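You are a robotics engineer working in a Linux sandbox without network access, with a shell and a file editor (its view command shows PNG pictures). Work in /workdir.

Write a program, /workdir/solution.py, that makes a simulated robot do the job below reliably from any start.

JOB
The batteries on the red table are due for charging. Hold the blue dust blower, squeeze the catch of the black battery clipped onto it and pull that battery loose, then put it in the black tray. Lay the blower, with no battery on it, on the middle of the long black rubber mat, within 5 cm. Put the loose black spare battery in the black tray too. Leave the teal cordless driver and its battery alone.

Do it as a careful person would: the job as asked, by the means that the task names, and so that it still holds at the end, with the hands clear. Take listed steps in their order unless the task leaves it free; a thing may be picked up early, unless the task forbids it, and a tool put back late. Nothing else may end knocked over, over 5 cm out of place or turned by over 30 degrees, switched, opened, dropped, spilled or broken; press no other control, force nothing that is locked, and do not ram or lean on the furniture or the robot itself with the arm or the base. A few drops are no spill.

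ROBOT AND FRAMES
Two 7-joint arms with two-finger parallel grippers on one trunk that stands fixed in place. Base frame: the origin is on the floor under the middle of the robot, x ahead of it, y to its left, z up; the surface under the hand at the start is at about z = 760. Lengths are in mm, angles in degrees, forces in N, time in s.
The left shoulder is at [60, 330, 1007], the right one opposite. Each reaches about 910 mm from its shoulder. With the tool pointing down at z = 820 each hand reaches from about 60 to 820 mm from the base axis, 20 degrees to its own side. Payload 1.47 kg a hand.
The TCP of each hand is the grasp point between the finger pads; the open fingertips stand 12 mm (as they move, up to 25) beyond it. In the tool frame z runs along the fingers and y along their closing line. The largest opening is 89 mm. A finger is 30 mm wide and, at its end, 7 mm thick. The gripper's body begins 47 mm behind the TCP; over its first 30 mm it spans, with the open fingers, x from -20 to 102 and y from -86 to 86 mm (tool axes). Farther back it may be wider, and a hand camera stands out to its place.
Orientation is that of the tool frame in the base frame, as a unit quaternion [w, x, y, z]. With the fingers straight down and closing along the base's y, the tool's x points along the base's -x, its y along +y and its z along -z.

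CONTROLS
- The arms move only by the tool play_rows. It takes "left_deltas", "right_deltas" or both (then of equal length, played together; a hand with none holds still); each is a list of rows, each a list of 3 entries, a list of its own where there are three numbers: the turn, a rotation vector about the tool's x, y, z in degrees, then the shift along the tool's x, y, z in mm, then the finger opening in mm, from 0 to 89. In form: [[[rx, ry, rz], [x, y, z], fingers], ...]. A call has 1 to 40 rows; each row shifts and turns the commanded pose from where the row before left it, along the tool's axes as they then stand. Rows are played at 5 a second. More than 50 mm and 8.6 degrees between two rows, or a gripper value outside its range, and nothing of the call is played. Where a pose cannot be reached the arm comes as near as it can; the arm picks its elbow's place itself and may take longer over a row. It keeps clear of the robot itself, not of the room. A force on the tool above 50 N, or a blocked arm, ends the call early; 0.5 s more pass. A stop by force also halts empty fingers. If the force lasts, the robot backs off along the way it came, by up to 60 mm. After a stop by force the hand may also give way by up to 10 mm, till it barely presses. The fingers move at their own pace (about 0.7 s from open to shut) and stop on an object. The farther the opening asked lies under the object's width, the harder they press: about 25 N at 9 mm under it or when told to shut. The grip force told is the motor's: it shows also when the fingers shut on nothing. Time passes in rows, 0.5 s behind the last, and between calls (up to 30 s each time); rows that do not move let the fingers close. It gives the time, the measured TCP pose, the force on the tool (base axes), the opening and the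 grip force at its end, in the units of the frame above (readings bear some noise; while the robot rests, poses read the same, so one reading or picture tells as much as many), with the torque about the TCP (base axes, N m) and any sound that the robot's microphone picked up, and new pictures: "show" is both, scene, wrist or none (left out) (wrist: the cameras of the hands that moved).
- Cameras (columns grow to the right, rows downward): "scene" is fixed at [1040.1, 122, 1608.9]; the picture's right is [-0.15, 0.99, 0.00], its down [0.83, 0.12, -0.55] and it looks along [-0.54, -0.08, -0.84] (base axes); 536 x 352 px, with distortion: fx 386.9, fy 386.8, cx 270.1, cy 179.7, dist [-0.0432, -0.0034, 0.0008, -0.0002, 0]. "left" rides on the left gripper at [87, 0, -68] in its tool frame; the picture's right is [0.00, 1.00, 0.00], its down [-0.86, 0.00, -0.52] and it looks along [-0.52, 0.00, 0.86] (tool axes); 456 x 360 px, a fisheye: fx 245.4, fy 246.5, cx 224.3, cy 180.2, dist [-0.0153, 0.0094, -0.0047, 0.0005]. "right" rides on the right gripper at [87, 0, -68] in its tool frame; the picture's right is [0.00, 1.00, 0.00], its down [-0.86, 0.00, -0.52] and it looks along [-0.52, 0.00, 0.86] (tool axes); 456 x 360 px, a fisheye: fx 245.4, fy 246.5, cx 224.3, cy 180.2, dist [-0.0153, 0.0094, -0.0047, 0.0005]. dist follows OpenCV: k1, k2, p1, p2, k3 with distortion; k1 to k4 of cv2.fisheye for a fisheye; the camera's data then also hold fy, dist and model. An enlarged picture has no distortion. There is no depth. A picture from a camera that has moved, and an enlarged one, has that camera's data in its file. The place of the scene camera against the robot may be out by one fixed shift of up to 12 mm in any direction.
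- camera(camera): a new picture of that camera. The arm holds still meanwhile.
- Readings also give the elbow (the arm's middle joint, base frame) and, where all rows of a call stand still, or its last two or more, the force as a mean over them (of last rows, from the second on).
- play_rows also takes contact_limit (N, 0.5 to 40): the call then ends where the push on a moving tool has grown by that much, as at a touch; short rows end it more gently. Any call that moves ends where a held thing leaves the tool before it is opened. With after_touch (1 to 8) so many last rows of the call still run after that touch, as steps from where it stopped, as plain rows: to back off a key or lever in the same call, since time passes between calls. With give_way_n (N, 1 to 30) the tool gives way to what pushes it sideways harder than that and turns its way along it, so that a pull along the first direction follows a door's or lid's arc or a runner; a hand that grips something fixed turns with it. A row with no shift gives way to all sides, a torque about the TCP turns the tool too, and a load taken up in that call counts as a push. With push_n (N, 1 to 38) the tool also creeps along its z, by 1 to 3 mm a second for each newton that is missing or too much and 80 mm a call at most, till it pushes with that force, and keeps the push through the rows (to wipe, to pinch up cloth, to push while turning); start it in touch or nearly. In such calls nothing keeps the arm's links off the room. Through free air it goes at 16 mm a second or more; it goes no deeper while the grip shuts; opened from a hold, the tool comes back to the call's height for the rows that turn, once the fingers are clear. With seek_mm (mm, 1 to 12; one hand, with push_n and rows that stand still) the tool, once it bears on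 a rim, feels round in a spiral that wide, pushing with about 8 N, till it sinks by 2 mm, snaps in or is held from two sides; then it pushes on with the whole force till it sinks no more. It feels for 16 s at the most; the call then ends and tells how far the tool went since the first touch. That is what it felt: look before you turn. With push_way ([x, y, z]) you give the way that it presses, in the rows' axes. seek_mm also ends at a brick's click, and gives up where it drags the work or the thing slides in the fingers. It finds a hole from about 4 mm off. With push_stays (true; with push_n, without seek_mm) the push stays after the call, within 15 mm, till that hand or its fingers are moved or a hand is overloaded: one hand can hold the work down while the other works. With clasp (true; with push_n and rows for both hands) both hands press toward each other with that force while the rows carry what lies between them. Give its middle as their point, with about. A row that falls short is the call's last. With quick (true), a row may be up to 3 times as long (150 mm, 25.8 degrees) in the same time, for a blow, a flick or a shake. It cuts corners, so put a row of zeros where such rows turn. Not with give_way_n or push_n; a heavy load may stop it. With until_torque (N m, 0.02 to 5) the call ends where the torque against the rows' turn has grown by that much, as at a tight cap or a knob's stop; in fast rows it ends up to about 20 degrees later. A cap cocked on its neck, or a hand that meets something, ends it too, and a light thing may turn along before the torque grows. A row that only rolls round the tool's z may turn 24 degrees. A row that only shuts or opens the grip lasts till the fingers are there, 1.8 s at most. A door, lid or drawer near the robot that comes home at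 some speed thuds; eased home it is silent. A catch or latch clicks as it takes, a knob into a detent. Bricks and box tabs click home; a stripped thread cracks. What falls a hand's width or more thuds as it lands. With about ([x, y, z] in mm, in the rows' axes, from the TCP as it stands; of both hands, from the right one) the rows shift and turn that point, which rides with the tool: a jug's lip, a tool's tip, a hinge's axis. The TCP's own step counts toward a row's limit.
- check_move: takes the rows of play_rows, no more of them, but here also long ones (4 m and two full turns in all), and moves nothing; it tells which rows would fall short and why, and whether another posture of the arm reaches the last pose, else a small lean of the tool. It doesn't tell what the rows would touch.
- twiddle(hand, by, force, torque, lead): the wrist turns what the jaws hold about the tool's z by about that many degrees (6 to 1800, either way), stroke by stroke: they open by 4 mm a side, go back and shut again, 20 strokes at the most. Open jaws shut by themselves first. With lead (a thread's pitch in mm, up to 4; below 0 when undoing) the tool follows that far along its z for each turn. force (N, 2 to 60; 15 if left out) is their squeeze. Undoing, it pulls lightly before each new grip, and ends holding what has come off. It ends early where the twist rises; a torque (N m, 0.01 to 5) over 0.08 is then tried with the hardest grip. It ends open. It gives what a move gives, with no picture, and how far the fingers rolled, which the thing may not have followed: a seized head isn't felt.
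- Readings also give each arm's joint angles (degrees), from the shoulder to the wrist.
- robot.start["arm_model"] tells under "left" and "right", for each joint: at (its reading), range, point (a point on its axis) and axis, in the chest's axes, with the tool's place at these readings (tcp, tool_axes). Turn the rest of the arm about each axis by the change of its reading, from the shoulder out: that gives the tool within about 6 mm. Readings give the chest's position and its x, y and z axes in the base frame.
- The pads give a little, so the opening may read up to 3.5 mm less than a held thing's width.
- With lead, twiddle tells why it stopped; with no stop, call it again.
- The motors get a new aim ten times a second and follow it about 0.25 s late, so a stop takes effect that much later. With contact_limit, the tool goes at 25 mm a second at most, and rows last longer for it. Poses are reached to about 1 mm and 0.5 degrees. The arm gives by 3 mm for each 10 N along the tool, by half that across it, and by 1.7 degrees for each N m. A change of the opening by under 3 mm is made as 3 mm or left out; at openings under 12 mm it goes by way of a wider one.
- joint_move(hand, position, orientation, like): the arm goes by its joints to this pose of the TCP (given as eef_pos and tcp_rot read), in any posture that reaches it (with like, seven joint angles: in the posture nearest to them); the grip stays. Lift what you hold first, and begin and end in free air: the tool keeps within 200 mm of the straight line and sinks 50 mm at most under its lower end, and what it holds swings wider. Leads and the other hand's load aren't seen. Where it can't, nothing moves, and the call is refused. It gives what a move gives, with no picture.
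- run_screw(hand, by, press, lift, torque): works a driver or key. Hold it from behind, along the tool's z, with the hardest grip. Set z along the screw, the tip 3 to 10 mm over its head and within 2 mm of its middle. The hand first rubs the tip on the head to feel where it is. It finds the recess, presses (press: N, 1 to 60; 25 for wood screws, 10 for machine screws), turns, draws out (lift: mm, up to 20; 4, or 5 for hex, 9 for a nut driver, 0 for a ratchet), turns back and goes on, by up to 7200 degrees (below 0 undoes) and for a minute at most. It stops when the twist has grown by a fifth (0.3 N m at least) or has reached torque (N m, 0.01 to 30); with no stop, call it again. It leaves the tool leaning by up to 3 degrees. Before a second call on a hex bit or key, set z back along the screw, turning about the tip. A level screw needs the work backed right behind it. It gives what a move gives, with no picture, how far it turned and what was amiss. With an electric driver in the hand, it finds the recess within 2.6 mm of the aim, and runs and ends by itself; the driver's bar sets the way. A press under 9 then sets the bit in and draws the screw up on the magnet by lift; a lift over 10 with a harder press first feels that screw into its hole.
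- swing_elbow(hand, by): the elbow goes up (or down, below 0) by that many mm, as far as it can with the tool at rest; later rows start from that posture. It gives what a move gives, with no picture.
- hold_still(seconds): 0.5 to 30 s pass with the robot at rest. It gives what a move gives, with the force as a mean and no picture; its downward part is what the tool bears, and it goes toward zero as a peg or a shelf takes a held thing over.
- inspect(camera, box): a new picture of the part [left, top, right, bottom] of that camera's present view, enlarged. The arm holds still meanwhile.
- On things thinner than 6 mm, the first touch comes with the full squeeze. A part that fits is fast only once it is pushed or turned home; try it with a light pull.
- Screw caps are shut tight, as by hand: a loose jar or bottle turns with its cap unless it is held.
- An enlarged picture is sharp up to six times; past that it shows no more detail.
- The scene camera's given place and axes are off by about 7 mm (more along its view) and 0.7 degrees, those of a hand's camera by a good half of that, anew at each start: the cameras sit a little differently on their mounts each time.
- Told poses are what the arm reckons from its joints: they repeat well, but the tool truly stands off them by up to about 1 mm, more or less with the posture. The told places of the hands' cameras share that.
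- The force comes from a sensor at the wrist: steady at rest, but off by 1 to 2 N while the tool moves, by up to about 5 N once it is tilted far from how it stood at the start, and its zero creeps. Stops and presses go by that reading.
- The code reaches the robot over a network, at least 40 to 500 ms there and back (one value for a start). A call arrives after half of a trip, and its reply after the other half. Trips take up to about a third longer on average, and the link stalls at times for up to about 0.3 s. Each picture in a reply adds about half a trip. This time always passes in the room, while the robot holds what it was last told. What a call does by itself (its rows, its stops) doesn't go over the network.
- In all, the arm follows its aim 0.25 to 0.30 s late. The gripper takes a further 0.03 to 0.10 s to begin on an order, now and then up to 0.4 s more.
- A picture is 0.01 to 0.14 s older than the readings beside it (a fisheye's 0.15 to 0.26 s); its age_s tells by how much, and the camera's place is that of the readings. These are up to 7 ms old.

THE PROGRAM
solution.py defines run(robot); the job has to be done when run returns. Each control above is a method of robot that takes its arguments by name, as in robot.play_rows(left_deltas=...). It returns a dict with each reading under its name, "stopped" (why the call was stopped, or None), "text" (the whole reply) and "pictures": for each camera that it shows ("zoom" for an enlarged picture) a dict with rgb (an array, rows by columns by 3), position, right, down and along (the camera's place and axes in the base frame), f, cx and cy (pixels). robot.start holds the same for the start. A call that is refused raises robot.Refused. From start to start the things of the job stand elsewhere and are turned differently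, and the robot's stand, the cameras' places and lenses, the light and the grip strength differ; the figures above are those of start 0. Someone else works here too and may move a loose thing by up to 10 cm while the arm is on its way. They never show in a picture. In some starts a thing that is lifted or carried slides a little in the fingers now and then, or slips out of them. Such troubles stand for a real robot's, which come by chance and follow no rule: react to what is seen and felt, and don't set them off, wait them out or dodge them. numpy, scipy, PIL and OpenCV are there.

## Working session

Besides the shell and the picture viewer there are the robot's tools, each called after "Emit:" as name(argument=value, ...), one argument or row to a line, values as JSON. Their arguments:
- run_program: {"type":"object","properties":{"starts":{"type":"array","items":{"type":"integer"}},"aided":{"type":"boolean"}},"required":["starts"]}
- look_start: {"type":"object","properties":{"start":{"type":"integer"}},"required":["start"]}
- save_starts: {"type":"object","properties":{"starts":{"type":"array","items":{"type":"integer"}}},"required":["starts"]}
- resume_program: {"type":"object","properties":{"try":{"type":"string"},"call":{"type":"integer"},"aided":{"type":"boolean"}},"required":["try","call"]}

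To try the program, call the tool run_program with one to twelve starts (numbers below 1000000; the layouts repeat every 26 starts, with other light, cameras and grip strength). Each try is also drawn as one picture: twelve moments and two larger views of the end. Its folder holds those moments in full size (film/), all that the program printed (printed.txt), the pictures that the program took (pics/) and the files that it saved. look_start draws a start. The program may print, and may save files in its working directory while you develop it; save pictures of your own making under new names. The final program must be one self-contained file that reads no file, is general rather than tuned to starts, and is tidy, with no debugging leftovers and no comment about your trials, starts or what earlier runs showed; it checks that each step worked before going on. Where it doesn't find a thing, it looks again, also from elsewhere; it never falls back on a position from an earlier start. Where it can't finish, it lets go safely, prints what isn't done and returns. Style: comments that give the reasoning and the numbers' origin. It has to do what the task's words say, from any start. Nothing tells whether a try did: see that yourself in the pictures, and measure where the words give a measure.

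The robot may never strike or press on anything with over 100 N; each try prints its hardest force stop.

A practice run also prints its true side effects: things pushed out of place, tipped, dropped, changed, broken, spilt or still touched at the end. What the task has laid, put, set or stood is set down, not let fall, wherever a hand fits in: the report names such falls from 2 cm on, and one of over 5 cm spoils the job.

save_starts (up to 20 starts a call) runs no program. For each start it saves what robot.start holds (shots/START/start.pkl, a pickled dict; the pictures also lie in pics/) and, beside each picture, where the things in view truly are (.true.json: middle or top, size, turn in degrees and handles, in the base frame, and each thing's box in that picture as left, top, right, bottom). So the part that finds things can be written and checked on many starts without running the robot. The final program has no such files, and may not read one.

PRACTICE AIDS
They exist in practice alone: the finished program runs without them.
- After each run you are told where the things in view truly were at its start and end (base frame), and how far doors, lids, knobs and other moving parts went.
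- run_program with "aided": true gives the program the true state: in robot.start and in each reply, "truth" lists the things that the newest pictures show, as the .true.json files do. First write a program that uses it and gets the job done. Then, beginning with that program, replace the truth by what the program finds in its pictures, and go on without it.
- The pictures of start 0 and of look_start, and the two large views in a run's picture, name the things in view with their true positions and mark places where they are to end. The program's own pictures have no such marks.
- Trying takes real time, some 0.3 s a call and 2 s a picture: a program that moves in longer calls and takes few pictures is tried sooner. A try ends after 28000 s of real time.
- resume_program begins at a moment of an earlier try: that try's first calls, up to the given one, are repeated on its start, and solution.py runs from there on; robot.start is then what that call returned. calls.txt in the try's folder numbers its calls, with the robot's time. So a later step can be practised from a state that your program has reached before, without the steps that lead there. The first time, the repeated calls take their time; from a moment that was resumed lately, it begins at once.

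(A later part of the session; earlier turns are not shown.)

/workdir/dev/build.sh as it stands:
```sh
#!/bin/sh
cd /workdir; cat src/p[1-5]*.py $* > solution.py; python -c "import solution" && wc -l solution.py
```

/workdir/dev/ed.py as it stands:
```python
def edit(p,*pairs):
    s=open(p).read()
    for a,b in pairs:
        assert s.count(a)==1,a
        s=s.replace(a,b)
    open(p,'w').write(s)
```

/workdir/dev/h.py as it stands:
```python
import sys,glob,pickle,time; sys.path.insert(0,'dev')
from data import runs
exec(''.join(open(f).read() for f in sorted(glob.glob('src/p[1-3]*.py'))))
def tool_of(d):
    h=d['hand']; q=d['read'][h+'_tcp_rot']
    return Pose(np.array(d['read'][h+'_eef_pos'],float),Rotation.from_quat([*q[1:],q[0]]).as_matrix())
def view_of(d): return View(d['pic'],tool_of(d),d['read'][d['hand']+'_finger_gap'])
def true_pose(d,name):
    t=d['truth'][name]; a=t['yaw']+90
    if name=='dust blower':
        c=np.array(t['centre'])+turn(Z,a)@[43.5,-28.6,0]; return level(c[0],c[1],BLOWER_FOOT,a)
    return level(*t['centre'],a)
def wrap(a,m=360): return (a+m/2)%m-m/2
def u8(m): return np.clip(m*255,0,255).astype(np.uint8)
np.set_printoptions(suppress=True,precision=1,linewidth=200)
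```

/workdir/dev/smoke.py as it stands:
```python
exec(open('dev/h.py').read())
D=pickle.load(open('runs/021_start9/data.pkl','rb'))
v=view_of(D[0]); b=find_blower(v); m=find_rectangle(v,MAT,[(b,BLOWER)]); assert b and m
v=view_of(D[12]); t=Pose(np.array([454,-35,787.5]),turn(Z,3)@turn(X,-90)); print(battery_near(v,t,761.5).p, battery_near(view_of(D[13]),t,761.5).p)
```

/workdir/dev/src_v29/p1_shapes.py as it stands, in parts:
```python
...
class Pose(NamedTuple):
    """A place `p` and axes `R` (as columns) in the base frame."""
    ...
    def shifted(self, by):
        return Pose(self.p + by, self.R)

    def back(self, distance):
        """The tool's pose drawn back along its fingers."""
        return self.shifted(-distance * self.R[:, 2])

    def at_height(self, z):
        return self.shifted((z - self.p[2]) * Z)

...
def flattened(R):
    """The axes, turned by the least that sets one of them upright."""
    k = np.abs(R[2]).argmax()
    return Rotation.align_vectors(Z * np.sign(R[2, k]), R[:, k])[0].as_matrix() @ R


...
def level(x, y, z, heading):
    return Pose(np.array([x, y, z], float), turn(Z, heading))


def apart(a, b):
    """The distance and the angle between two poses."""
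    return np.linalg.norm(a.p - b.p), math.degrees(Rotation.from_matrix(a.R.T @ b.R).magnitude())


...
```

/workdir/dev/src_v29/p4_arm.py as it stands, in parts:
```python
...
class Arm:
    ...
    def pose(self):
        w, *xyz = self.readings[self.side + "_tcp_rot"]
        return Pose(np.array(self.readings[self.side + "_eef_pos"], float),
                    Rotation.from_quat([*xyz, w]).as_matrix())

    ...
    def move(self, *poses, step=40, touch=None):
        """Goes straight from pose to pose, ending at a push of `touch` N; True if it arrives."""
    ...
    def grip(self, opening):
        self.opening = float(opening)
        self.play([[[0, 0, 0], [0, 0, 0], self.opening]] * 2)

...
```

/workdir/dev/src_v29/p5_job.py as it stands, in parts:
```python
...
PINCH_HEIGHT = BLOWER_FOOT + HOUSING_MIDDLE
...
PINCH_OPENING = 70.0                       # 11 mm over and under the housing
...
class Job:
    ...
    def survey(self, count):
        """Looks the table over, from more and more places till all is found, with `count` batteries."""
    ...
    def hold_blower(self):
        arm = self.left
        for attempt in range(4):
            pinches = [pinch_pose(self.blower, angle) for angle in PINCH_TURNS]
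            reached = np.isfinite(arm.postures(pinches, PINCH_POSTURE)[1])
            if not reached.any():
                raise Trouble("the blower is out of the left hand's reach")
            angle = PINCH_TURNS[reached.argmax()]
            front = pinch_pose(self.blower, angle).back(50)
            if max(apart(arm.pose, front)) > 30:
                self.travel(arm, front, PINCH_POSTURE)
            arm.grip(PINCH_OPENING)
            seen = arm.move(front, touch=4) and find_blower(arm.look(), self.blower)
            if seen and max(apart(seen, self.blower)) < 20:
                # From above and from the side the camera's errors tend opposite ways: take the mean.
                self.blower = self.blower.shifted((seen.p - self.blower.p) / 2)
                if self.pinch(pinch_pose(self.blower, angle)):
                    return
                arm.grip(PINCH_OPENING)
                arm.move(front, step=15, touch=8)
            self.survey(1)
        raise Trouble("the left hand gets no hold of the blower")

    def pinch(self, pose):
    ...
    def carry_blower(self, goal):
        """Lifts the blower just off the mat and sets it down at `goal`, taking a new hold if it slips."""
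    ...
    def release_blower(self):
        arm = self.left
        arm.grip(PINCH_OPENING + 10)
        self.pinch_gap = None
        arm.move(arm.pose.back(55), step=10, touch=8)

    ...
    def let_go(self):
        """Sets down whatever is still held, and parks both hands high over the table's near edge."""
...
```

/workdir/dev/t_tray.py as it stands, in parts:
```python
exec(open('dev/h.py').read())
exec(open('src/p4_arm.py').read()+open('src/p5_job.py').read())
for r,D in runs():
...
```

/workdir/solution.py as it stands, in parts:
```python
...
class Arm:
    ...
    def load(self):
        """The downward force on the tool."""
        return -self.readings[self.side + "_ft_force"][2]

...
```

```bash
cd /workdir; python - <<'E'
exec(open('dev/ed.py').read())
edit('src/p5_job.py',
('''            if max(apart(arm.pose, front)) > 30:
''','''            if max(apart(arm.pose, front)) > 40:
'''),
('''                arm.move(front, step=15, touch=8)
            self.survey(1)
''','''                arm.move(front, step=15, touch=8)
            self.clear_blower()
            self.survey(1)
'''),
('''        arm = self.left
        arm.grip(PINCH_OPENING + 10)
        self.pinch_gap = None
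        arm.move(arm.pose.back(55), step=10, touch=8)
''','''        """Opens and draws back, level with the housing: any higher, the lower finger would drag it."""
        arm = self.left
        arm.grip(PINCH_OPENING + 10)
        self.pinch_gap = None
        around = Pose(arm.pose.p, flattened(arm.pose.R)).at_height(PINCH_HEIGHT)
        arm.move(around, step=3)
        arm.move(around.back(55), step=10, touch=8)
        self.clear_blower()

    def clear_blower(self):
        """Lifts the lower finger past the housing's rim, where 4 N would tip it; backs off at a touch."""
        arm = self.left
        for _ in range(3):
            low = arm.pose
            if arm.move(low.shifted(30 * Z), step=3, touch=3):
                return
            arm.move(low, low.back(30), step=10)
'''))
E
cat > dev/resume2.py <<'E'

def _run(robot):
    job=Job(robot); arm=job.left
    job.blower=level(739.8,230.4,763,-7.5)
    if arm.gap<60:
        arm.opening=0; job.pinch_gap=48
        end=Pose(arm.pose.p, flattened(arm.pose.R)).at_height(PINCH_HEIGHT)
        arm.move(end.shifted(-2 * Z), step=2, touch=14)
        job.release_blower()
    else:
        arm.opening=70
    job.hold_blower()
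    job.carry_blower(level(546,178,763,-14)); job.release_blower(); job.let_go()
E
dev/build.sh dev/tail.py dev/resume2.py; awk 'length>110{print FILENAME":"FNR": "length}' src/*.py
```

```text
1294 solution.py
```

Emit:
resume_program(
  try="029_start5205",
  call=18,
  aided=true,
)

```text
start 5205: the program ran to its end; ended at 102 s after 25 calls; force stops 0; side effects: none; picture: runs/032_start5205/film.png
truly, at the start (base frame, mm): dust blower middle [700.0, 264.0, 836.0], turned -98.0 degrees; blower battery pack middle [750.0, 221.0, 926.0], turned -98.0 degrees; ticket tray top [470.0, -120.0, 763.0], turned -90.0 degrees; rubber bench mat middle [585.0, 215.0, 761.0], turned -86.0 degrees; spare battery pack middle [459.0, 30.0, 777.0], turned 171.0 degrees; spare battery pack release catch middle [453.0, -6.0, 778.0], turned to -0.0 degrees (shut 0.0, open 14.0); ticket tray middle [470.0, -120.0, 777.0], turned -90.0 degrees; axial fan middle [510.0, -320.0, 771.0], turned -75.0 degrees
truly, at the end (base frame, mm): dust blower middle [508.0, 211.0, 836.0], turned -99.0 degrees; blower battery pack middle [558.0, 167.0, 926.0], turned -99.0 degrees; ticket tray top [470.0, -120.0, 763.0], turned -90.0 degrees; rubber bench mat middle [585.0, 215.0, 761.0], turned -86.0 degrees; spare battery pack middle [459.0, 30.0, 777.0], turned 171.0 degrees; blower battery pack release catch middle [594.0, 161.0, 927.0], turned to -0.0 degrees (shut 0.0, open 14.0); dust blower trigger middle [559.0, 250.0, 836.0], slid to -0.0 (shut 0.0, open 5.0); loose lamp door middle [450.0, -453.0, 770.0], turned -94.0 degrees; axial fan middle [510.0, -320.0, 771.0], turned -75.0 degrees; white lamp carton middle [450.0, -580.0, 788.0], turned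 -94.0 degrees; main board middle [650.0, -390.0, 767.0], turned -10.0 degrees
truly, parts that move: spare battery pack release catch turns from 0 (shut) to 14 (open) degrees: -0 at the start, -0 to -0 on the way, -0 at the end; blower battery pack release catch turns from 0 (shut) to 14 (open) degrees: -0 at the start, -0 to -0 on the way, -0 at the end; dust blower trigger slides from 0 (shut) to 5 (open) mm: -0 at the start, -0 to -0 on the way, -0 at the end
```

Emit:
resume_program(
  try="029_start5205",
  call=22,
  aided=true,
)

```text
start 5205: the program ran to its end; ended at 148 s after 36 calls; force stops 0; side effects: none; picture: runs/033_start5205/film.png
truly, at the start (base frame, mm): dust blower middle [700.0, 264.0, 836.0], turned -98.0 degrees; blower battery pack middle [750.0, 221.0, 926.0], turned -98.0 degrees; ticket tray top [470.0, -120.0, 763.0], turned -90.0 degrees; rubber bench mat middle [585.0, 215.0, 761.0], turned -86.0 degrees; spare battery pack middle [459.0, 30.0, 777.0], turned 171.0 degrees; spare battery pack release catch middle [453.0, -6.0, 778.0], turned to -0.0 degrees (shut 0.0, open 14.0); ticket tray middle [470.0, -120.0, 777.0], turned -90.0 degrees; axial fan middle [510.0, -320.0, 771.0], turned -75.0 degrees
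truly, at the end (base frame, mm): dust blower middle [511.0, 213.0, 836.0], turned -104.0 degrees; blower battery pack middle [556.0, 165.0, 926.0], turned -104.0 degrees; ticket tray top [470.0, -120.0, 763.0], turned -90.0 degrees; rubber bench mat middle [585.0, 215.0, 761.0], turned -86.0 degrees; spare battery pack middle [459.0, 30.0, 777.0], turned 171.0 degrees; blower battery pack release catch middle [592.0, 157.0, 927.0], turned to -0.0 degrees (shut 0.0, open 14.0); dust blower trigger middle [564.0, 248.0, 836.0], slid to -0.0 (shut 0.0, open 5.0); loose lamp door middle [450.0, -453.0, 770.0], turned -94.0 degrees; axial fan middle [510.0, -320.0, 771.0], turned -75.0 degrees; white lamp carton middle [450.0, -580.0, 788.0], turned -94.0 degrees; main board middle [650.0, -390.0, 767.0], turned -10.0 degrees
truly, parts that move: spare battery pack release catch turns from 0 (shut) to 14 (open) degrees: -0 at the start, -0 to -0 on the way, -0 at the end; blower battery pack release catch turns from 0 (shut) to 14 (open) degrees: -0 at the start, -0 to -0 on the way, -0 at the end; dust blower trigger slides from 0 (shut) to 5 (open) mm: -0 at the start, -0 to -0 on the way, -0 at the end
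```

```bash
cd /workdir; for r in $(ls -d runs/* | tail -2); do echo $r; grep -v "TRUTH.*\(battery\|mat\|tray\)\|mount_e\|find_batt\|find_rect\|find_clut\|LOOK\|> \|STOP\|jump" $r/log.txt | sed -E 's/ q\[.*//; s/^ +//; s/\(left, <[^>]*>/(/; s/ z\[[^]]*\]//; s/TRUTH dust blower/B/' | cut -c1-120 | head -22; done
```

```text
runs/032_start5205
B [699.0, 262.0, 853.0] h-8.0 tilt12
B [690.0, 260.0, 845.0] h-8.0 tilt6
B [683.0, 254.0, 836.0] h-3.0 tilt0
release_blower = None
find_blower(<739.8 230.4 763.0 h-7.5 z>) = <726.1 221.5 763.0 h-3.0 z>
pinch = True
hold_blower = None
B [684.0, 254.0, 850.0] h-3.0 tilt0
B [640.0, 243.0, 853.0] h-4.0 tilt0
B [597.0, 233.0, 850.0] h-6.0 tilt0
B [552.0, 222.0, 851.0] h-8.0 tilt0
B [508.0, 211.0, 851.0] h-9.0 tilt0
B [508.0, 211.0, 836.0] h-9.0 tilt0
carry_blower = None
release_blower = None
let_go = None
runs/033_start5205
B [662.0, 253.0, 836.0] h-5.0 tilt0
find_blower(<739.8 230.4 763.0 h-7.5 z>) = <705.3 218.7 763.0 h-0.8 z>
find_blower() = <702.1 222.2 763.0 h-5.4 z>
survey = None cpu11.2
find_blower(<702.1 222.2 763.0 h-5.4 z>) = <702.9 224.1 763.0 h-5.0 z>
pinch = True
hold_blower = None cpu11.9
B [663.0, 254.0, 852.0] h-5.0 tilt1
B [612.0, 240.0, 851.0] h-8.0 tilt1
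B [562.0, 227.0, 851.0] h-11.0 tilt0
B [511.0, 214.0, 850.0] h-14.0 tilt0
B [511.0, 213.0, 836.0] h-14.0 tilt0
carry_blower = None
release_blower = None
let_go = None
```

```bash
cd /workdir; grep -A3 "find_blower(<739" runs/033_start5205/log.txt | sed -E 's/ q\[.*//; s/^ +//; s/\(left, <[^>]*>/(/; s/ z\[[^]]*\]//g' | cut -c1-140; grep -c . runs/033_start5205/log.txt; grep "TRUTH dust" runs/033_start5205/log.txt | head -3; dev/build.sh; python dev/smoke.py
```

```text
find_blower(<739.8 230.4 763.0 h-7.5 z>) = <705.3 218.7 763.0 h-0.8 z>
STOP stopped in row 6 (left hand): the force on the tool changed by as much as was asked; the commanded pose now lies on the 
move(, step=3, touch=3) = False | t67.0 <628.8 202.0 895.4 h-75.7> F[-0.1, 2.3, -0.9] gap70.6
move(, <599.7 194.7 885.4 h-75.7>, step=10) = True | t68.7 <599.6 194.3 885.1 h-75.3> F[0.2, 2.1, -0.1] gap69.8
80
    TRUTH dust blower [662.0, 253.0, 836.0] h-5.0 tilt0
    TRUTH dust blower [663.0, 254.0, 852.0] h-5.0 tilt1
    TRUTH dust blower [612.0, 240.0, 851.0] h-8.0 tilt1
1223 solution.py
[455.9 -41.5 787.5] [454.3 -44.  787.5]
```

Emit:
run_program(
  starts=[7805,7808,7811,7812,7815,7818,7820,7821,7822,7823,7824,7825],
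)

```text
start 7805: the program ran to its end; ended at 248 s after 86 calls; force stops 0; side effects: none; picture: runs/034_start7805/film.png
truly, at the start (base frame, mm): dust blower middle [700.0, 264.0, 836.0], turned -98.0 degrees; blower battery pack middle [750.0, 221.0, 926.0], turned -98.0 degrees; ticket tray top [470.0, -120.0, 763.0], turned -90.0 degrees; rubber bench mat middle [585.0, 215.0, 761.0], turned -86.0 degrees; spare battery pack middle [459.0, 30.0, 777.0], turned 171.0 degrees; ticket tray middle [470.0, -120.0, 777.0], turned -90.0 degrees; spare battery pack release catch middle [453.0, -6.0, 778.0], turned to -0.0 degrees (shut 0.0, open 14.0); blower battery pack release catch middle [787.0, 216.0, 927.0], turned to -0.0 degrees (shut 0.0, open 14.0); axial fan middle [510.0, -320.0, 771.0], turned -75.0 degrees; dust blower trigger middle [750.0, 304.0, 836.0], slid to -0.0 (shut 0.0, open 5.0)
truly, at the end (base frame, mm): dust blower middle [574.0, 228.0, 836.0], turned -105.0 degrees; blower battery pack middle [423.0, -118.0, 780.0], turned -106.0 degrees; ticket tray top [470.0, -120.0, 763.0], turned -90.0 degrees; rubber bench mat middle [587.0, 215.0, 761.0], turned -86.0 degrees; spare battery pack middle [530.0, -117.0, 780.0], turned 97.0 degrees; dust blower trigger middle [628.0, 262.0, 836.0], slid to -0.0 (shut 0.0, open 5.0); loose lamp door middle [450.0, -453.0, 770.0], turned -94.0 degrees; axial fan middle [510.0, -320.0, 771.0], turned -75.0 degrees; white lamp carton middle [450.0, -580.0, 788.0], turned -94.0 degrees; main board middle [650.0, -390.0, 767.0], turned -10.0 degrees; blower battery pack release catch middle [459.0, -128.0, 781.0], turned to -0.0 degrees (shut 0.0, open 14.0)
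truly, parts that move: spare battery pack release catch turns from 0 (shut) to 14 (open) degrees: -0 at the start, -0 to -0 on the way, -0 at the end; blower battery pack release catch turns from 0 (shut) to 14 (open) degrees: -0 at the start, -0 to 13.8 on the way, -0 at the end; dust blower trigger slides from 0 (shut) to 5 (open) mm: -0 at the start, -0 to -0 on the way, -0 at the end

start 7808: the program ran to its end; ended at 230 s after 86 calls; force stops 0; side effects: none; picture: runs/034_start7808/film.png
truly, at the start (base frame, mm): dust blower middle [700.0, 164.0, 836.0], turned -98.0 degrees; blower battery pack middle [750.0, 121.0, 926.0], turned -98.0 degrees; ticket tray top [470.0, -220.0, 763.0], turned -90.0 degrees; rubber bench mat middle [585.0, 115.0, 761.0], turned -86.0 degrees; spare battery pack middle [475.0, -36.0, 777.0], turned -60.0 degrees; ticket tray middle [470.0, -220.0, 777.0], turned -90.0 degrees; spare battery pack release catch middle [507.0, -18.0, 778.0], turned to -0.0 degrees (shut 0.0, open 14.0); axial fan middle [510.0, -420.0, 771.0], turned -75.0 degrees
truly, at the end (base frame, mm): dust blower middle [568.0, 134.0, 836.0], turned -105.0 degrees; blower battery pack middle [418.0, -223.0, 780.0], turned -105.0 degrees; ticket tray top [470.0, -220.0, 763.0], turned -90.0 degrees; rubber bench mat middle [586.0, 115.0, 761.0], turned -86.0 degrees; spare battery pack middle [530.0, -217.0, 780.0], turned -89.0 degrees; axial fan middle [510.0, -420.0, 771.0], turned -75.0 degrees; blower battery pack release catch middle [454.0, -232.0, 781.0], turned to -0.0 degrees (shut 0.0, open 14.0); ticket tray middle [470.0, -220.0, 777.0], turned -90.0 degrees; loose lamp door middle [450.0, -553.0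, 770.0], turned -94.0 degrees; dust blower trigger middle [623.0, 168.0, 836.0], slid to -0.0 (shut 0.0, open 5.0); spare battery pack release catch middle [566.0, -217.0, 781.0], turned to -0.0 degrees (shut 0.0, open 14.0)
truly, parts that move: spare battery pack release catch turns from 0 (shut) to 14 (open) degrees: -0 at the start, -0 to -0 on the way, -0 at the end; blower battery pack release catch turns from 0 (shut) to 14 (open) degrees: -0 at the start, -0 to 13.2 on the way, -0 at the end; dust blower trigger slides from 0 (shut) to 5 (open) mm: -0 at the start, -0 to -0 on the way, -0 at the end

start 7811: the program ran to its end; ended at 305 s after 123 calls; force stops 0; side effects: none; picture: runs/034_start7811/film.png
truly, at the start (base frame, mm): dust blower middle [700.0, 214.0, 836.0], turned -98.0 degrees; blower battery pack middle [750.0, 171.0, 926.0], turned -98.0 degrees; ticket tray top [470.0, -170.0, 763.0], turned -90.0 degrees; rubber bench mat middle [585.0, 165.0, 761.0], turned -86.0 degrees; spare battery pack middle [565.0, -8.0, 777.0], turned -1.0 degrees; ticket tray middle [470.0, -170.0, 777.0], turned -90.0 degrees; spare battery pack release catch middle [566.0, 29.0, 778.0], turned to -0.0 degrees (shut 0.0, open 14.0); axial fan middle [510.0, -370.0, 771.0], turned -75.0 degrees
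truly, at the end (base frame, mm): dust blower middle [570.0, 180.0, 836.0], turned -105.0 degrees; blower battery pack middle [421.0, -168.0, 780.0], turned -107.0 degrees; ticket tray top [470.0, -170.0, 763.0], turned -90.0 degrees; rubber bench mat middle [585.0, 165.0, 761.0], turned -86.0 degrees; spare battery pack middle [533.0, -167.0, 780.0], turned 91.0 degrees; axial fan middle [510.0, -370.0, 771.0], turned -75.0 degrees; loose lamp door middle [450.0, -503.0, 770.0], turned -94.0 degrees; dust blower trigger middle [625.0, 214.0, 836.0], slid to -0.0 (shut 0.0, open 5.0); blower battery pack release catch middle [456.0, -178.0, 781.0], turned to -0.0 degrees (shut 0.0, open 14.0); spare battery pack release catch middle [496.0, -168.0, 781.0], turned to -0.0 degrees (shut 0.0, open 14.0); ticket tray middle [470.0, -170.0, 777.0], turned -90.0 degrees; white lamp carton middle [450.0, -630.0, 788.0], turned -94.0 degrees; main board middle [650.0, -440.0, 767.0], turned -10.0 degrees
truly, parts that move: spare battery pack release catch turns from 0 (shut) to 14 (open) degrees: -0 at the start, -0 to -0 on the way, -0 at the end; blower battery pack release catch turns from 0 (shut) to 14 (open) degrees: -0 at the start, -0 to 12.7 on the way, -0 at the end; dust blower trigger slides from 0 (shut) to 5 (open) mm: -0 at the start, -0 to -0 on the way, -0 at the end

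start 7812: the program ran to its end; ended at 305 s after 111 calls; force stops 0; side effects: none; picture: runs/034_start7812/film.png
truly, at the start (base frame, mm): dust blower middle [700.0, 214.0, 836.0], turned -98.0 degrees; blower battery pack middle [750.0, 171.0, 926.0], turned -98.0 degrees; ticket tray top [470.0, -170.0, 763.0], turned -90.0 degrees; rubber bench mat middle [585.0, 165.0, 761.0], turned -86.0 degrees; spare battery pack middle [729.0, 18.0, 777.0], turned 179.0 degrees; ticket tray middle [470.0, -170.0, 777.0], turned -90.0 degrees; axial fan middle [510.0, -370.0, 771.0], turned -75.0 degrees
truly, at the end (base frame, mm): dust blower middle [566.0, 180.0, 836.0], turned -103.0 degrees; blower battery pack middle [420.0, -173.0, 780.0], turned -103.0 degrees; ticket tray top [470.0, -170.0, 763.0], turned -90.0 degrees; rubber bench mat middle [585.0, 165.0, 761.0], turned -86.0 degrees; spare battery pack middle [534.0, -171.0, 780.0], turned 86.0 degrees; axial fan middle [510.0, -370.0, 771.0], turned -75.0 degrees; dust blower trigger middle [619.0, 216.0, 836.0], slid to -0.0 (shut 0.0, open 5.0); loose lamp door middle [450.0, -503.0, 770.0], turned -94.0 degrees; blower battery pack release catch middle [455.0, -182.0, 781.0], turned to -0.0 degrees (shut 0.0, open 14.0); spare battery pack release catch middle [498.0, -168.0, 781.0], turned to -0.0 degrees (shut 0.0, open 14.0); ticket tray middle [470.0, -170.0, 777.0], turned -90.0 degrees; white lamp carton middle [450.0, -630.0, 788.0], turned -94.0 degrees; main board middle [650.0, -440.0, 767.0], turned -10.0 degrees
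truly, parts that move: blower battery pack release catch turns from 0 (shut) to 14 (open) degrees: -0 at the start, -0 to 13.9 on the way, -0 at the end; dust blower trigger slides from 0 (shut) to 5 (open) mm: -0 at the start, -0 to -0 on the way, -0 at the end; spare battery pack release catch turns from 0 (shut) to 14 (open) degrees: -0 at the start, -0 to -0 on the way, -0 at the end

start 7815: the program ran to its end; ended at 301 s after 115 calls; force stops 0; side effects: none; picture: runs/034_start7815/film.png
truly, at the start (base frame, mm): dust blower middle [650.0, 214.0, 836.0], turned -98.0 degrees; blower battery pack middle [700.0, 171.0, 926.0], turned -98.0 degrees; ticket tray top [420.0, -170.0, 763.0], turned -90.0 degrees; rubber bench mat middle [535.0, 165.0, 761.0], turned -86.0 degrees; spare battery pack middle [458.0, -7.0, 777.0], turned -82.0 degrees; ticket tray middle [420.0, -170.0, 777.0], turned -90.0 degrees; spare battery pack release catch middle [494.0, -2.0, 778.0], turned to -0.0 degrees (shut 0.0, open 14.0); dust blower trigger middle [700.0, 254.0, 836.0], slid to -0.0 (shut 0.0, open 5.0); blower battery pack release catch middle [737.0, 166.0, 927.0], turned to -0.0 degrees (shut 0.0, open 14.0); axial fan middle [460.0, -370.0, 771.0], turned -75.0 degrees
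truly, at the end (base frame, mm): dust blower middle [520.0, 182.0, 836.0], turned -104.0 degrees; blower battery pack middle [374.0, -172.0, 780.0], turned -104.0 degrees; ticket tray top [420.0, -170.0, 763.0], turned -90.0 degrees; rubber bench mat middle [536.0, 165.0, 761.0], turned -86.0 degrees; spare battery pack middle [483.0, -170.0, 780.0], turned -97.0 degrees; dust blower trigger middle [574.0, 217.0, 836.0], slid to -0.0 (shut 0.0, open 5.0); axial fan middle [460.0, -370.0, 771.0], turned -75.0 degrees; loose lamp door middle [400.0, -503.0, 770.0], turned -94.0 degrees; blower battery pack release catch middle [410.0, -181.0, 781.0], turned to -0.0 degrees (shut 0.0, open 14.0); main board middle [600.0, -440.0, 767.0], turned -10.0 degrees; spare battery pack release catch middle [520.0, -174.0, 781.0], turned to -0.0 degrees (shut 0.0, open 14.0); ticket tray middle [420.0, -170.0, 777.0], turned -90.0 degrees; white lamp carton middle [400.0, -630.0, 788.0], turned -94.0 degrees
truly, parts that move: spare battery pack release catch turns from 0 (shut) to 14 (open) degrees: -0 at the start, -0 to -0 on the way, -0 at the end; dust blower trigger slides from 0 (shut) to 5 (open) mm: -0 at the start, -0 to -0 on the way, -0 at the end; blower battery pack release catch turns from 0 (shut) to 14 (open) degrees: -0 at the start, -0 to 12.7 on the way, -0 at the end

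start 7818: the program ran to its end; ended at 251 s after 99 calls; force stops 0; side effects: none; picture: runs/034_start7818/film.png
truly, at the start (base frame, mm): dust blower middle [650.0, 164.0, 836.0], turned -98.0 degrees; blower battery pack middle [700.0, 121.0, 926.0], turned -98.0 degrees; ticket tray top [420.0, -220.0, 763.0], turned -90.0 degrees; rubber bench mat middle [535.0, 115.0, 761.0], turned -86.0 degrees; spare battery pack middle [576.0, -66.0, 777.0], turned -51.0 degrees; ticket tray middle [420.0, -220.0, 777.0], turned -90.0 degrees; blower battery pack release catch middle [737.0, 116.0, 927.0], turned to -0.0 degrees (shut 0.0, open 14.0); dust blower trigger middle [700.0, 204.0, 836.0], slid to -0.0 (shut 0.0, open 5.0); spare battery pack release catch middle [604.0, -43.0, 778.0], turned to -0.0 degrees (shut 0.0, open 14.0)
truly, at the end (base frame, mm): dust blower middle [516.0, 138.0, 836.0], turned -105.0 degrees; blower battery pack middle [373.0, -219.0, 780.0], turned -105.0 degrees; ticket tray top [420.0, -220.0, 763.0], turned -90.0 degrees; rubber bench mat middle [535.0, 115.0, 761.0], turned -86.0 degrees; spare battery pack middle [484.0, -216.0, 780.0], turned -95.0 degrees; axial fan middle [460.0, -420.0, 771.0], turned -75.0 degrees; blower battery pack release catch middle [409.0, -229.0, 781.0], turned to -0.0 degrees (shut 0.0, open 14.0); dust blower trigger middle [571.0, 172.0, 836.0], slid to -0.0 (shut 0.0, open 5.0); spare battery pack release catch middle [520.0, -219.0, 781.0], turned to -0.0 degrees (shut 0.0, open 14.0); ticket tray middle [420.0, -220.0, 777.0], turned -90.0 degrees; loose lamp door middle [400.0, -553.0, 770.0], turned -94.0 degrees; main board middle [600.0, -490.0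, 767.0], turned -10.0 degrees
truly, parts that move: blower battery pack release catch turns from 0 (shut) to 14 (open) degrees: -0 at the start, -0 to 13.2 on the way, -0 at the end; dust blower trigger slides from 0 (shut) to 5 (open) mm: -0 at the start, -0 to -0 on the way, -0 at the end; spare battery pack release catch turns from 0 (shut) to 14 (open) degrees: -0 at the start, -0 to -0 on the way, -0 at the end

start 7820: the program ran to its end; ended at 250 s after 86 calls; force stops 0; side effects: none; picture: runs/034_start7820/film.png
truly, at the start (base frame, mm): dust blower middle [700.0, 214.0, 836.0], turned -98.0 degrees; blower battery pack middle [750.0, 171.0, 926.0], turned -98.0 degrees; ticket tray top [470.0, -170.0, 763.0], turned -90.0 degrees; rubber bench mat middle [585.0, 165.0, 761.0], turned -86.0 degrees; spare battery pack middle [449.0, -9.0, 777.0], turned -26.0 degrees; ticket tray middle [470.0, -170.0, 777.0], turned -90.0 degrees; spare battery pack release catch middle [465.0, 24.0, 778.0], turned to -0.0 degrees (shut 0.0, open 14.0); axial fan middle [510.0, -370.0, 771.0], turned -75.0 degrees
truly, at the end (base frame, mm): dust blower middle [568.0, 183.0, 836.0], turned -103.0 degrees; blower battery pack middle [420.0, -168.0, 780.0], turned -104.0 degrees; ticket tray top [470.0, -170.0, 763.0], turned -90.0 degrees; rubber bench mat middle [586.0, 166.0, 761.0], turned -86.0 degrees; spare battery pack middle [531.0, -168.0, 780.0], turned -86.0 degrees; axial fan middle [510.0, -370.0, 771.0], turned -75.0 degrees; dust blower trigger middle [621.0, 219.0, 836.0], slid to -0.0 (shut 0.0, open 5.0); loose lamp door middle [450.0, -503.0, 770.0], turned -94.0 degrees; blower battery pack release catch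 middle [456.0, -177.0, 781.0], turned to -0.0 degrees (shut 0.0, open 14.0); ticket tray middle [470.0, -170.0, 777.0], turned -90.0 degrees; white lamp carton middle [450.0, -630.0, 788.0], turned -94.0 degrees; spare battery pack release catch middle [567.0, -165.0, 781.0], turned to -0.0 degrees (shut 0.0, open 14.0); main board middle [650.0, -440.0, 767.0], turned -10.0 degrees
truly, parts that move: spare battery pack release catch turns from 0 (shut) to 14 (open) degrees: -0 at the start, -0 to -0 on the way, -0 at the end; blower battery pack release catch turns from 0 (shut) to 14 (open) degrees: -0 at the start, -0 to 14 on the way, -0 at the end; dust blower trigger slides from 0 (shut) to 5 (open) mm: -0 at the start, -0 to -0 on the way, -0 at the end

start 7821: the program ran to its end; ended at 326 s after 110 calls; force stops 0; side effects: none; picture: runs/034_start7821/film.png
truly, at the start (base frame, mm): dust blower middle [700.0, 164.0, 836.0], turned -98.0 degrees; blower battery pack middle [750.0, 121.0, 926.0], turned -98.0 degrees; ticket tray top [470.0, -220.0, 763.0], turned -90.0 degrees; rubber bench mat middle [585.0, 115.0, 761.0], turned -86.0 degrees; spare battery pack middle [655.0, -76.0, 777.0], turned 71.0 degrees; ticket tray middle [470.0, -220.0, 777.0], turned -90.0 degrees; blower battery pack release catch middle [787.0, 116.0, 927.0], turned to -0.0 degrees (shut 0.0, open 14.0); dust blower trigger middle [750.0, 204.0, 836.0], slid to -0.0 (shut 0.0, open 5.0); spare battery pack release catch middle [620.0, -64.0, 778.0], turned to -0.0 degrees (shut 0.0, open 14.0); axial fan middle [510.0, -420.0, 771.0], turned -75.0 degrees
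truly, at the end (base frame, mm): dust blower middle [565.0, 139.0, 836.0], turned -103.0 degrees; blower battery pack middle [423.0, -218.0, 780.0], turned -103.0 degrees; ticket tray top [470.0, -220.0, 763.0], turned -90.0 degrees; rubber bench mat middle [585.0, 115.0, 761.0], turned -86.0 degrees; spare battery pack middle [533.0, -216.0, 780.0], turned 86.0 degrees; axial fan middle [510.0, -420.0, 771.0], turned -75.0 degrees; blower battery pack release catch middle [459.0, -226.0, 781.0], turned to -0.0 degrees (shut 0.0, open 14.0); spare battery pack release catch middle [496.0, -214.0, 781.0], turned to -0.0 degrees (shut 0.0, open 14.0); ticket tray middle [470.0, -220.0, 777.0], turned -90.0 degrees; dust blower trigger middle [619.0, 174.0, 836.0], slid to -0.0 (shut 0.0, open 5.0); loose lamp door middle [450.0, -553.0, 770.0], turned -94.0 degrees
truly, parts that move: blower battery pack release catch turns from 0 (shut) to 14 (open) degrees: -0 at the start, -0 to 13.6 on the way, -0 at the end; dust blower trigger slides from 0 (shut) to 5 (open) mm: -0 at the start, -0 to -0 on the way, -0 at the end; spare battery pack release catch turns from 0 (shut) to 14 (open) degrees: -0 at the start, -0 to -0 on the way, -0 at the end

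start 7822: the program ran to its end; ended at 228 s after 86 calls; force stops 0; side effects: none; picture: runs/034_start7822/film.png
truly, at the start (base frame, mm): dust blower middle [700.0, 164.0, 836.0], turned -98.0 degrees; blower battery pack middle [750.0, 121.0, 926.0], turned -98.0 degrees; ticket tray top [470.0, -220.0, 763.0], turned -90.0 degrees; rubber bench mat middle [585.0, 115.0, 761.0], turned -86.0 degrees; spare battery pack middle [649.0, -35.0, 777.0], turned -65.0 degrees; ticket tray middle [470.0, -220.0, 777.0], turned -90.0 degrees
truly, at the end (base frame, mm): dust blower middle [568.0, 135.0, 836.0], turned -106.0 degrees; blower battery pack middle [423.0, -217.0, 780.0], turned -106.0 degrees; ticket tray top [470.0, -220.0, 763.0], turned -90.0 degrees; rubber bench mat middle [585.0, 114.0, 761.0], turned -86.0 degrees; spare battery pack middle [533.0, -211.0, 780.0], turned -79.0 degrees; axial fan middle [510.0, -420.0, 771.0], turned -75.0 degrees; blower battery pack release catch middle [458.0, -227.0, 781.0], turned to -0.0 degrees (shut 0.0, open 14.0); ticket tray middle [470.0, -220.0, 777.0], turned -90.0 degrees; loose lamp door middle [450.0, -553.0, 770.0], turned -94.0 degrees; dust blower trigger middle [623.0, 169.0, 836.0], slid to -0.0 (shut 0.0, open 5.0); spare battery pack release catch middle [569.0, -205.0, 781.0], turned to -0.0 degrees (shut 0.0, open 14.0)
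truly, parts that move: blower battery pack release catch turns from 0 (shut) to 14 (open) degrees: -0 at the start, -0 to 14 on the way, -0 at the end; dust blower trigger slides from 0 (shut) to 5 (open) mm: -0 at the start, -0 to -0 on the way, -0 at the end; spare battery pack release catch turns from 0 (shut) to 14 (open) degrees: -0 at the start, -0 to -0 on the way, -0 at the end

start 7823: the program ran to its end; ended at 260 s after 98 calls; force stops 0; side effects: none; picture: runs/034_start7823/film.png
truly, at the start (base frame, mm): dust blower middle [650.0, 164.0, 836.0], turned -98.0 degrees; blower battery pack middle [700.0, 121.0, 926.0], turned -98.0 degrees; ticket tray top [420.0, -220.0, 763.0], turned -90.0 degrees; rubber bench mat middle [535.0, 115.0, 761.0], turned -86.0 degrees; spare battery pack middle [453.0, -70.0, 777.0], turned -54.0 degrees; spare battery pack release catch middle [483.0, -48.0, 778.0], turned to -0.0 degrees (shut 0.0, open 14.0); ticket tray middle [420.0, -220.0, 777.0], turned -90.0 degrees
truly, at the end (base frame, mm): dust blower middle [514.0, 130.0, 836.0], turned -104.0 degrees; blower battery pack middle [371.0, -217.0, 780.0], turned -105.0 degrees; ticket tray top [420.0, -220.0, 763.0], turned -90.0 degrees; rubber bench mat middle [536.0, 116.0, 761.0], turned -86.0 degrees; spare battery pack middle [478.0, -166.0, 780.0], turned -87.0 degrees; axial fan middle [460.0, -420.0, 771.0], turned -75.0 degrees; blower battery pack release catch middle [406.0, -227.0, 781.0], turned to -0.0 degrees (shut 0.0, open 14.0); dust blower trigger middle [569.0, 165.0, 836.0], slid to -0.0 (shut 0.0, open 5.0); ticket tray middle [420.0, -220.0, 777.0], turned -90.0 degrees; loose lamp door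 middle [400.0, -553.0, 770.0], turned -94.0 degrees; main board middle [600.0, -490.0, 767.0], turned -10.0 degrees; spare battery pack release catch middle [515.0, -164.0, 781.0], turned to -0.0 degrees (shut 0.0, open 14.0)
truly, parts that move: spare battery pack release catch turns from 0 (shut) to 14 (open) degrees: -0 at the start, -0 to -0 on the way, -0 at the end; blower battery pack release catch turns from 0 (shut) to 14 (open) degrees: -0 at the start, -0 to 14 on the way, -0 at the end; dust blower trigger slides from 0 (shut) to 5 (open) mm: -0 at the start, -0 to -0 on the way, -0 at the end

start 7824: the program ran to its end; ended at 250 s after 86 calls; force stops 0; side effects: none; picture: runs/034_start7824/film.png
truly, at the start (base frame, mm): dust blower middle [750.0, 264.0, 836.0], turned -98.0 degrees; blower battery pack middle [800.0, 221.0, 926.0], turned -98.0 degrees; ticket tray top [520.0, -120.0, 763.0], turned -90.0 degrees; rubber bench mat middle [635.0, 215.0, 761.0], turned -86.0 degrees; spare battery pack middle [600.0, 47.0, 777.0], turned -156.0 degrees; ticket tray middle [520.0, -120.0, 777.0], turned -90.0 degrees; axial fan middle [560.0, -320.0, 771.0], turned -75.0 degrees
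truly, at the end (base frame, mm): dust blower middle [616.0, 230.0, 836.0], turned -104.0 degrees; blower battery pack middle [467.0, -119.0, 780.0], turned -104.0 degrees; ticket tray top [520.0, -120.0, 763.0], turned -90.0 degrees; rubber bench mat middle [635.0, 215.0, 761.0], turned -86.0 degrees; spare battery pack middle [579.0, -118.0, 780.0], turned -96.0 degrees; loose lamp door middle [500.0, -453.0, 770.0], turned -94.0 degrees; axial fan middle [560.0, -320.0, 771.0], turned -75.0 degrees; dust blower trigger middle [670.0, 265.0, 836.0], slid to -0.0 (shut 0.0, open 5.0); white lamp carton middle [500.0, -580.0, 788.0], turned -94.0 degrees
truly, parts that move: blower battery pack release catch turns from 0 (shut) to 14 (open) degrees: -0 at the start, -0 to 12.9 on the way, -0 at the end; dust blower trigger slides from 0 (shut) to 5 (open) mm: -0 at the start, -0 to -0 on the way, -0 at the end; spare battery pack release catch turns from 0 (shut) to 14 (open) degrees: -0 at the start, -0 to -0 on the way, -0 at the end

start 7825: the program ran to its end; ended at 245 s after 86 calls; force stops 0; side effects: none; picture: runs/034_start7825/film.png
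truly, at the start (base frame, mm): dust blower middle [750.0, 264.0, 836.0], turned -98.0 degrees; blower battery pack middle [800.0, 221.0, 926.0], turned -98.0 degrees; ticket tray top [520.0, -120.0, 763.0], turned -90.0 degrees; rubber bench mat middle [635.0, 215.0, 761.0], turned -86.0 degrees; spare battery pack middle [710.0, 62.0, 777.0], turned -133.0 degrees; ticket tray middle [520.0, -120.0, 777.0], turned -90.0 degrees
truly, at the end (base frame, mm): dust blower middle [617.0, 235.0, 836.0], turned -103.0 degrees; blower battery pack middle [472.0, -122.0, 780.0], turned -103.0 degrees; ticket tray top [520.0, -120.0, 763.0], turned -90.0 degrees; rubber bench mat middle [635.0, 215.0, 761.0], turned -86.0 degrees; spare battery pack middle [582.0, -119.0, 780.0], turned -88.0 degrees; loose lamp door middle [500.0, -453.0, 770.0], turned -94.0 degrees; axial fan middle [560.0, -320.0, 771.0], turned -75.0 degrees; dust blower trigger middle [671.0, 271.0, 836.0], slid to -0.0 (shut 0.0, open 5.0); white lamp carton middle [500.0, -580.0, 788.0], turned -94.0 degrees
truly, parts that move: blower battery pack release catch turns from 0 (shut) to 14 (open) degrees: -0 at the start, -0 to 13.1 on the way, -0 at the end; dust blower trigger slides from 0 (shut) to 5 (open) mm: -0 at the start, -0 to -0 on the way, -0 at the end; spare battery pack release catch turns from 0 (shut) to 14 (open) degrees: -0 at the start, -0 to -0 on the way, -0 at the end
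```

```bash
cd /workdir; python - <<'E'
import glob,json,os
for s in (7805,7811,7812,7815,7818,7821,7823):
    out=[]
    for f in sorted(glob.glob(f'runs/034_start{s}/pics/*.json'))[3:]:
        p=json.load(open(f))['position']; h='L' if 'left' in f else 'R'
        out.append(h+'^' if p[2]>1190 else '%s(%d,%d,%d)'%(h,*p))
    print(s,' '.join(out), '|', open(f'runs/034_start{s}/printed.txt').read().strip())
E
cmp solution.py runs/034_start7825/solution.py && echo same
```

```text
7805 L^ R^ R^ L(585,97,885) R^ R(601,137,1134) R(600,170,1079) R(458,-85,1188) L^ R^ R^ R(472,118,967) R(471,117,903) R(618,-104,1157) L^ R^ R^ | 
7811 L^ R^ R^ L(583,46,885) L(530,42,885) R^ R(593,87,1136) R(592,123,1078) R^ L^ R^ R^ R(561,-95,967) R(562,-94,903) R(562,-96,1157) L^ R^ R^ R(564,-93,967) R(568,-92,903) R(620,-164,1157) L^ R^ R^ | 
7812 L^ R^ R^ L(573,53,884) R^ R(594,87,1135) R(589,124,1079) R(455,-140,1188) L^ R^ R^ R(727,-2,991) R(729,31,934) R^ L^ R^ R^ R(739,54,987) R(748,72,924) R(598,-175,1177) L^ R^ R^ | 
7815 L^ R^ R^ R^ R^ L(532,51,884) R^ R(547,89,1134) R(542,124,1080) R(408,-140,1189) L^ R^ R^ R(542,3,967) R(543,9,903) R(545,8,1157) L^ R^ R^ R(542,7,967) R(543,10,902) R(572,-179,1158) L^ R^ R^ | 
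7818 L^ R^ R^ L(536,0,885) L(481,-7,884) R^ R(542,44,1134) R(539,78,1079) R(409,-186,1188) L^ R^ R^ R(641,-9,968) R(643,-9,902) R(572,-223,1157) L^ R^ R^ | 
7821 L^ R^ R^ L(582,2,884) R^ R(592,50,1135) R(589,81,1079) R(458,-186,1189) L^ R^ R^ R(735,-102,968) R(736,-104,903) R(701,-118,1156) L^ R^ R^ R(730,-109,967) R(733,-111,904) R(619,-220,1157) L^ R^ R^ | 
7823 L^ R^ R^ L(537,-5,884) L(482,-12,885) R^ R(542,39,1135) R(539,73,1080) R(408,-183,1188) L^ R^ R^ R(521,-17,968) R(522,-16,903) R(560,-154,1157) L^ R^ R^ | 
same
```

```bash
cd /workdir; cp solution.py dev/solution_final.py; for s in 7811 7815 7821; do echo $s; grep -n camera runs/034_start$s/calls.txt | cut -d: -f1 | tr '\n' ' '; echo; done; sed -n '66,82p' runs/034_start7815/calls.txt | tr '\n' ';'; python - <<'E'
import glob,json
from PIL import Image
ims=[]
for s,k in ((7811,14),(7815,14),(7821,13),(7812,11),(7812,12)):
    fs=sorted(glob.glob(f'runs/034_start{s}/pics/*.png'))[3:]
    print(s,fs[k],json.load(open(fs[k][:-3]+'json'))['position'])
    ims.append(Image.open(fs[k]).convert('RGB').resize((304,240)))
o=Image.new('RGB',(304*5,240))
for i,m in enumerate(ims): o.paste(m,(304*i,0))
o.save('dev/m.png')
E
```

```text
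7811
3 6 8 13 27 38 40 42 54 67 70 72 76 78 87 91 94 96 100 102 113 117 120 122 
7815
4 7 9 11 13 18 30 32 34 46 59 62 64 68 70 79 83 86 88 92 94 105 109 112 114 
7821
3 6 8 13 25 27 29 41 54 57 59 63 65 74 78 81 83 87 89 100 104 107 109 
66 172.8 s play_rows;67 180.9 s play_rows;68 181.0 s camera;69 184.4 s play_rows;70 184.4 s camera;71 186.6 s play_rows;72 188.6 s play_rows;73 190.0 s play_rows;74 191.4 s play_rows;75 193.8 s play_rows;76 195.1 s play_rows;77 198.1 s play_rows;78 199.7 s play_rows;79 199.8 s camera;80 202.1 s play_rows;81 205.4 s joint_move;82 207.6 s joint_move;7811 runs/034_start7811/pics/111_right.png [562.3, -96.0, 1157.3]
7815 runs/034_start7815/pics/091_right.png [543.8, 9.4, 903.2]
7821 runs/034_start7821/pics/097_right.png [701.0, -118.6, 1156.2]
7812 runs/034_start7812/pics/084_right.png [727.3, -2.0, 991.7]
7812 runs/034_start7812/pics/086_right.png [729.3, 31.1, 934.9]
```

```bash
cd /workdir; cat > solution.py <<'E'
def run(robot):
    s = robot.start
    print(s.get("stopped"), s["right_eef_pos"], s["right_finger_gap"], s["right_ft_force"], s.get("sound"))
E
python - <<'E'
from PIL import Image
import glob,json
ims=[]
for s,names in ((7812,None),):
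    fs=sorted(glob.glob(f'runs/034_start{s}/pics/*right.png'))
    for f in fs:
        p=json.load(open(f[:-3]+'json'))['position']
        if 720<p[0]<760 and p[2]<1000: ims.append(Image.open(f).convert('RGB').resize((304,240))); print(f,p)
ims.append(Image.open('runs/034_start7811/pics/111_right.png').convert('RGB').resize((304,240)))
ims.append(Image.open('runs/034_start7821/pics/097_right.png').convert('RGB').resize((304,240)))
o=Image.new('RGB',(304*3,480))
for i,m in enumerate(ims): o.paste(m,(304*(i%3),240*(i//3)))
o.save('dev/m.png')
E
```

```text
runs/034_start7812/pics/084_right.png [727.3, -2.0, 991.7]
runs/034_start7812/pics/086_right.png [729.3, 31.1, 934.9]
runs/034_start7812/pics/112_right.png [739.9, 54.8, 987.3]
runs/034_start7812/pics/115_right.png [748.4, 72.5, 924.6]
```

Emit:
resume_program(
  try="034_start7815",
  call=75,
)

```text
start 7815: the program ran to its end; ended at 194 s after 0 calls; force stops 0; side effects: none; picture: runs/035_start7815/film.png
truly, at the start (base frame, mm): dust blower middle [650.0, 214.0, 836.0], turned -98.0 degrees; blower battery pack middle [700.0, 171.0, 926.0], turned -98.0 degrees; ticket tray top [420.0, -170.0, 763.0], turned -90.0 degrees; rubber bench mat middle [535.0, 165.0, 761.0], turned -86.0 degrees; spare battery pack middle [458.0, -7.0, 777.0], turned -82.0 degrees; ticket tray middle [420.0, -170.0, 777.0], turned -90.0 degrees; spare battery pack release catch middle [494.0, -2.0, 778.0], turned to -0.0 degrees (shut 0.0, open 14.0); dust blower trigger middle [700.0, 254.0, 836.0], slid to -0.0 (shut 0.0, open 5.0); blower battery pack release catch middle [737.0, 166.0, 927.0], turned to -0.0 degrees (shut 0.0, open 14.0); axial fan middle [460.0, -370.0, 771.0], turned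 -75.0 degrees
truly, at the end (base frame, mm): dust blower middle [520.0, 182.0, 836.0], turned -104.0 degrees; blower battery pack middle [374.0, -172.0, 780.0], turned -104.0 degrees; ticket tray top [420.0, -170.0, 763.0], turned -90.0 degrees; rubber bench mat middle [536.0, 165.0, 761.0], turned -86.0 degrees; spare battery pack middle [458.0, -4.0, 777.0], turned -81.0 degrees; spare battery pack release catch middle [494.0, 2.0, 778.0], turned to -0.0 degrees (shut 0.0, open 14.0); ticket tray middle [420.0, -170.0, 777.0], turned -90.0 degrees; blower battery pack release catch middle [410.0, -181.0, 781.0], turned to -0.0 degrees (shut 0.0, open 14.0); dust blower trigger middle [574.0, 217.0, 836.0], slid to -0.0 (shut 0.0, open 5.0); lamp blower middle [723.0, -154.0, 777.0], turned -50.0 degrees; projection lens middle [770.0, 45.0, 802.0], turned -90.0 degrees; axial fan middle [670.0, -251.0, 771.0], turned -70.0 degrees; transformer middle [800.0, -70.0, 773.0], turned -60.0 degrees; ring choke middle [820.0, -10.0, 766.0], turned -90.0 degrees; axial fan middle [460.0, -370.0, 771.0], turned -75.0 degrees; heat sink middle [890.0, 90.0, 771.0], turned 24.0 degrees
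truly, parts that move: spare battery pack release catch turns from 0 (shut) to 14 (open) degrees: -0 at the start, -0 to -0 on the way, -0 at the end; dust blower trigger slides from 0 (shut) to 5 (open) mm: -0 at the start, -0 to -0 on the way, -0 at the end; blower battery pack release catch turns from 0 (shut) to 14 (open) degrees: -0 at the start, -0 to 12.7 on the way, -0 at the end
stopped in row 8 (right hand): the held thing left the tool; the commanded pose is now the measured one [459.4, -4.5, 837.5] 0.8 [-0.5, 0.1, 0.0] None
```

```bash
cd /workdir; cp dev/solution_final.py solution.py; cmp solution.py runs/034_start7825/solution.py && echo restored
```

```text
restored
```

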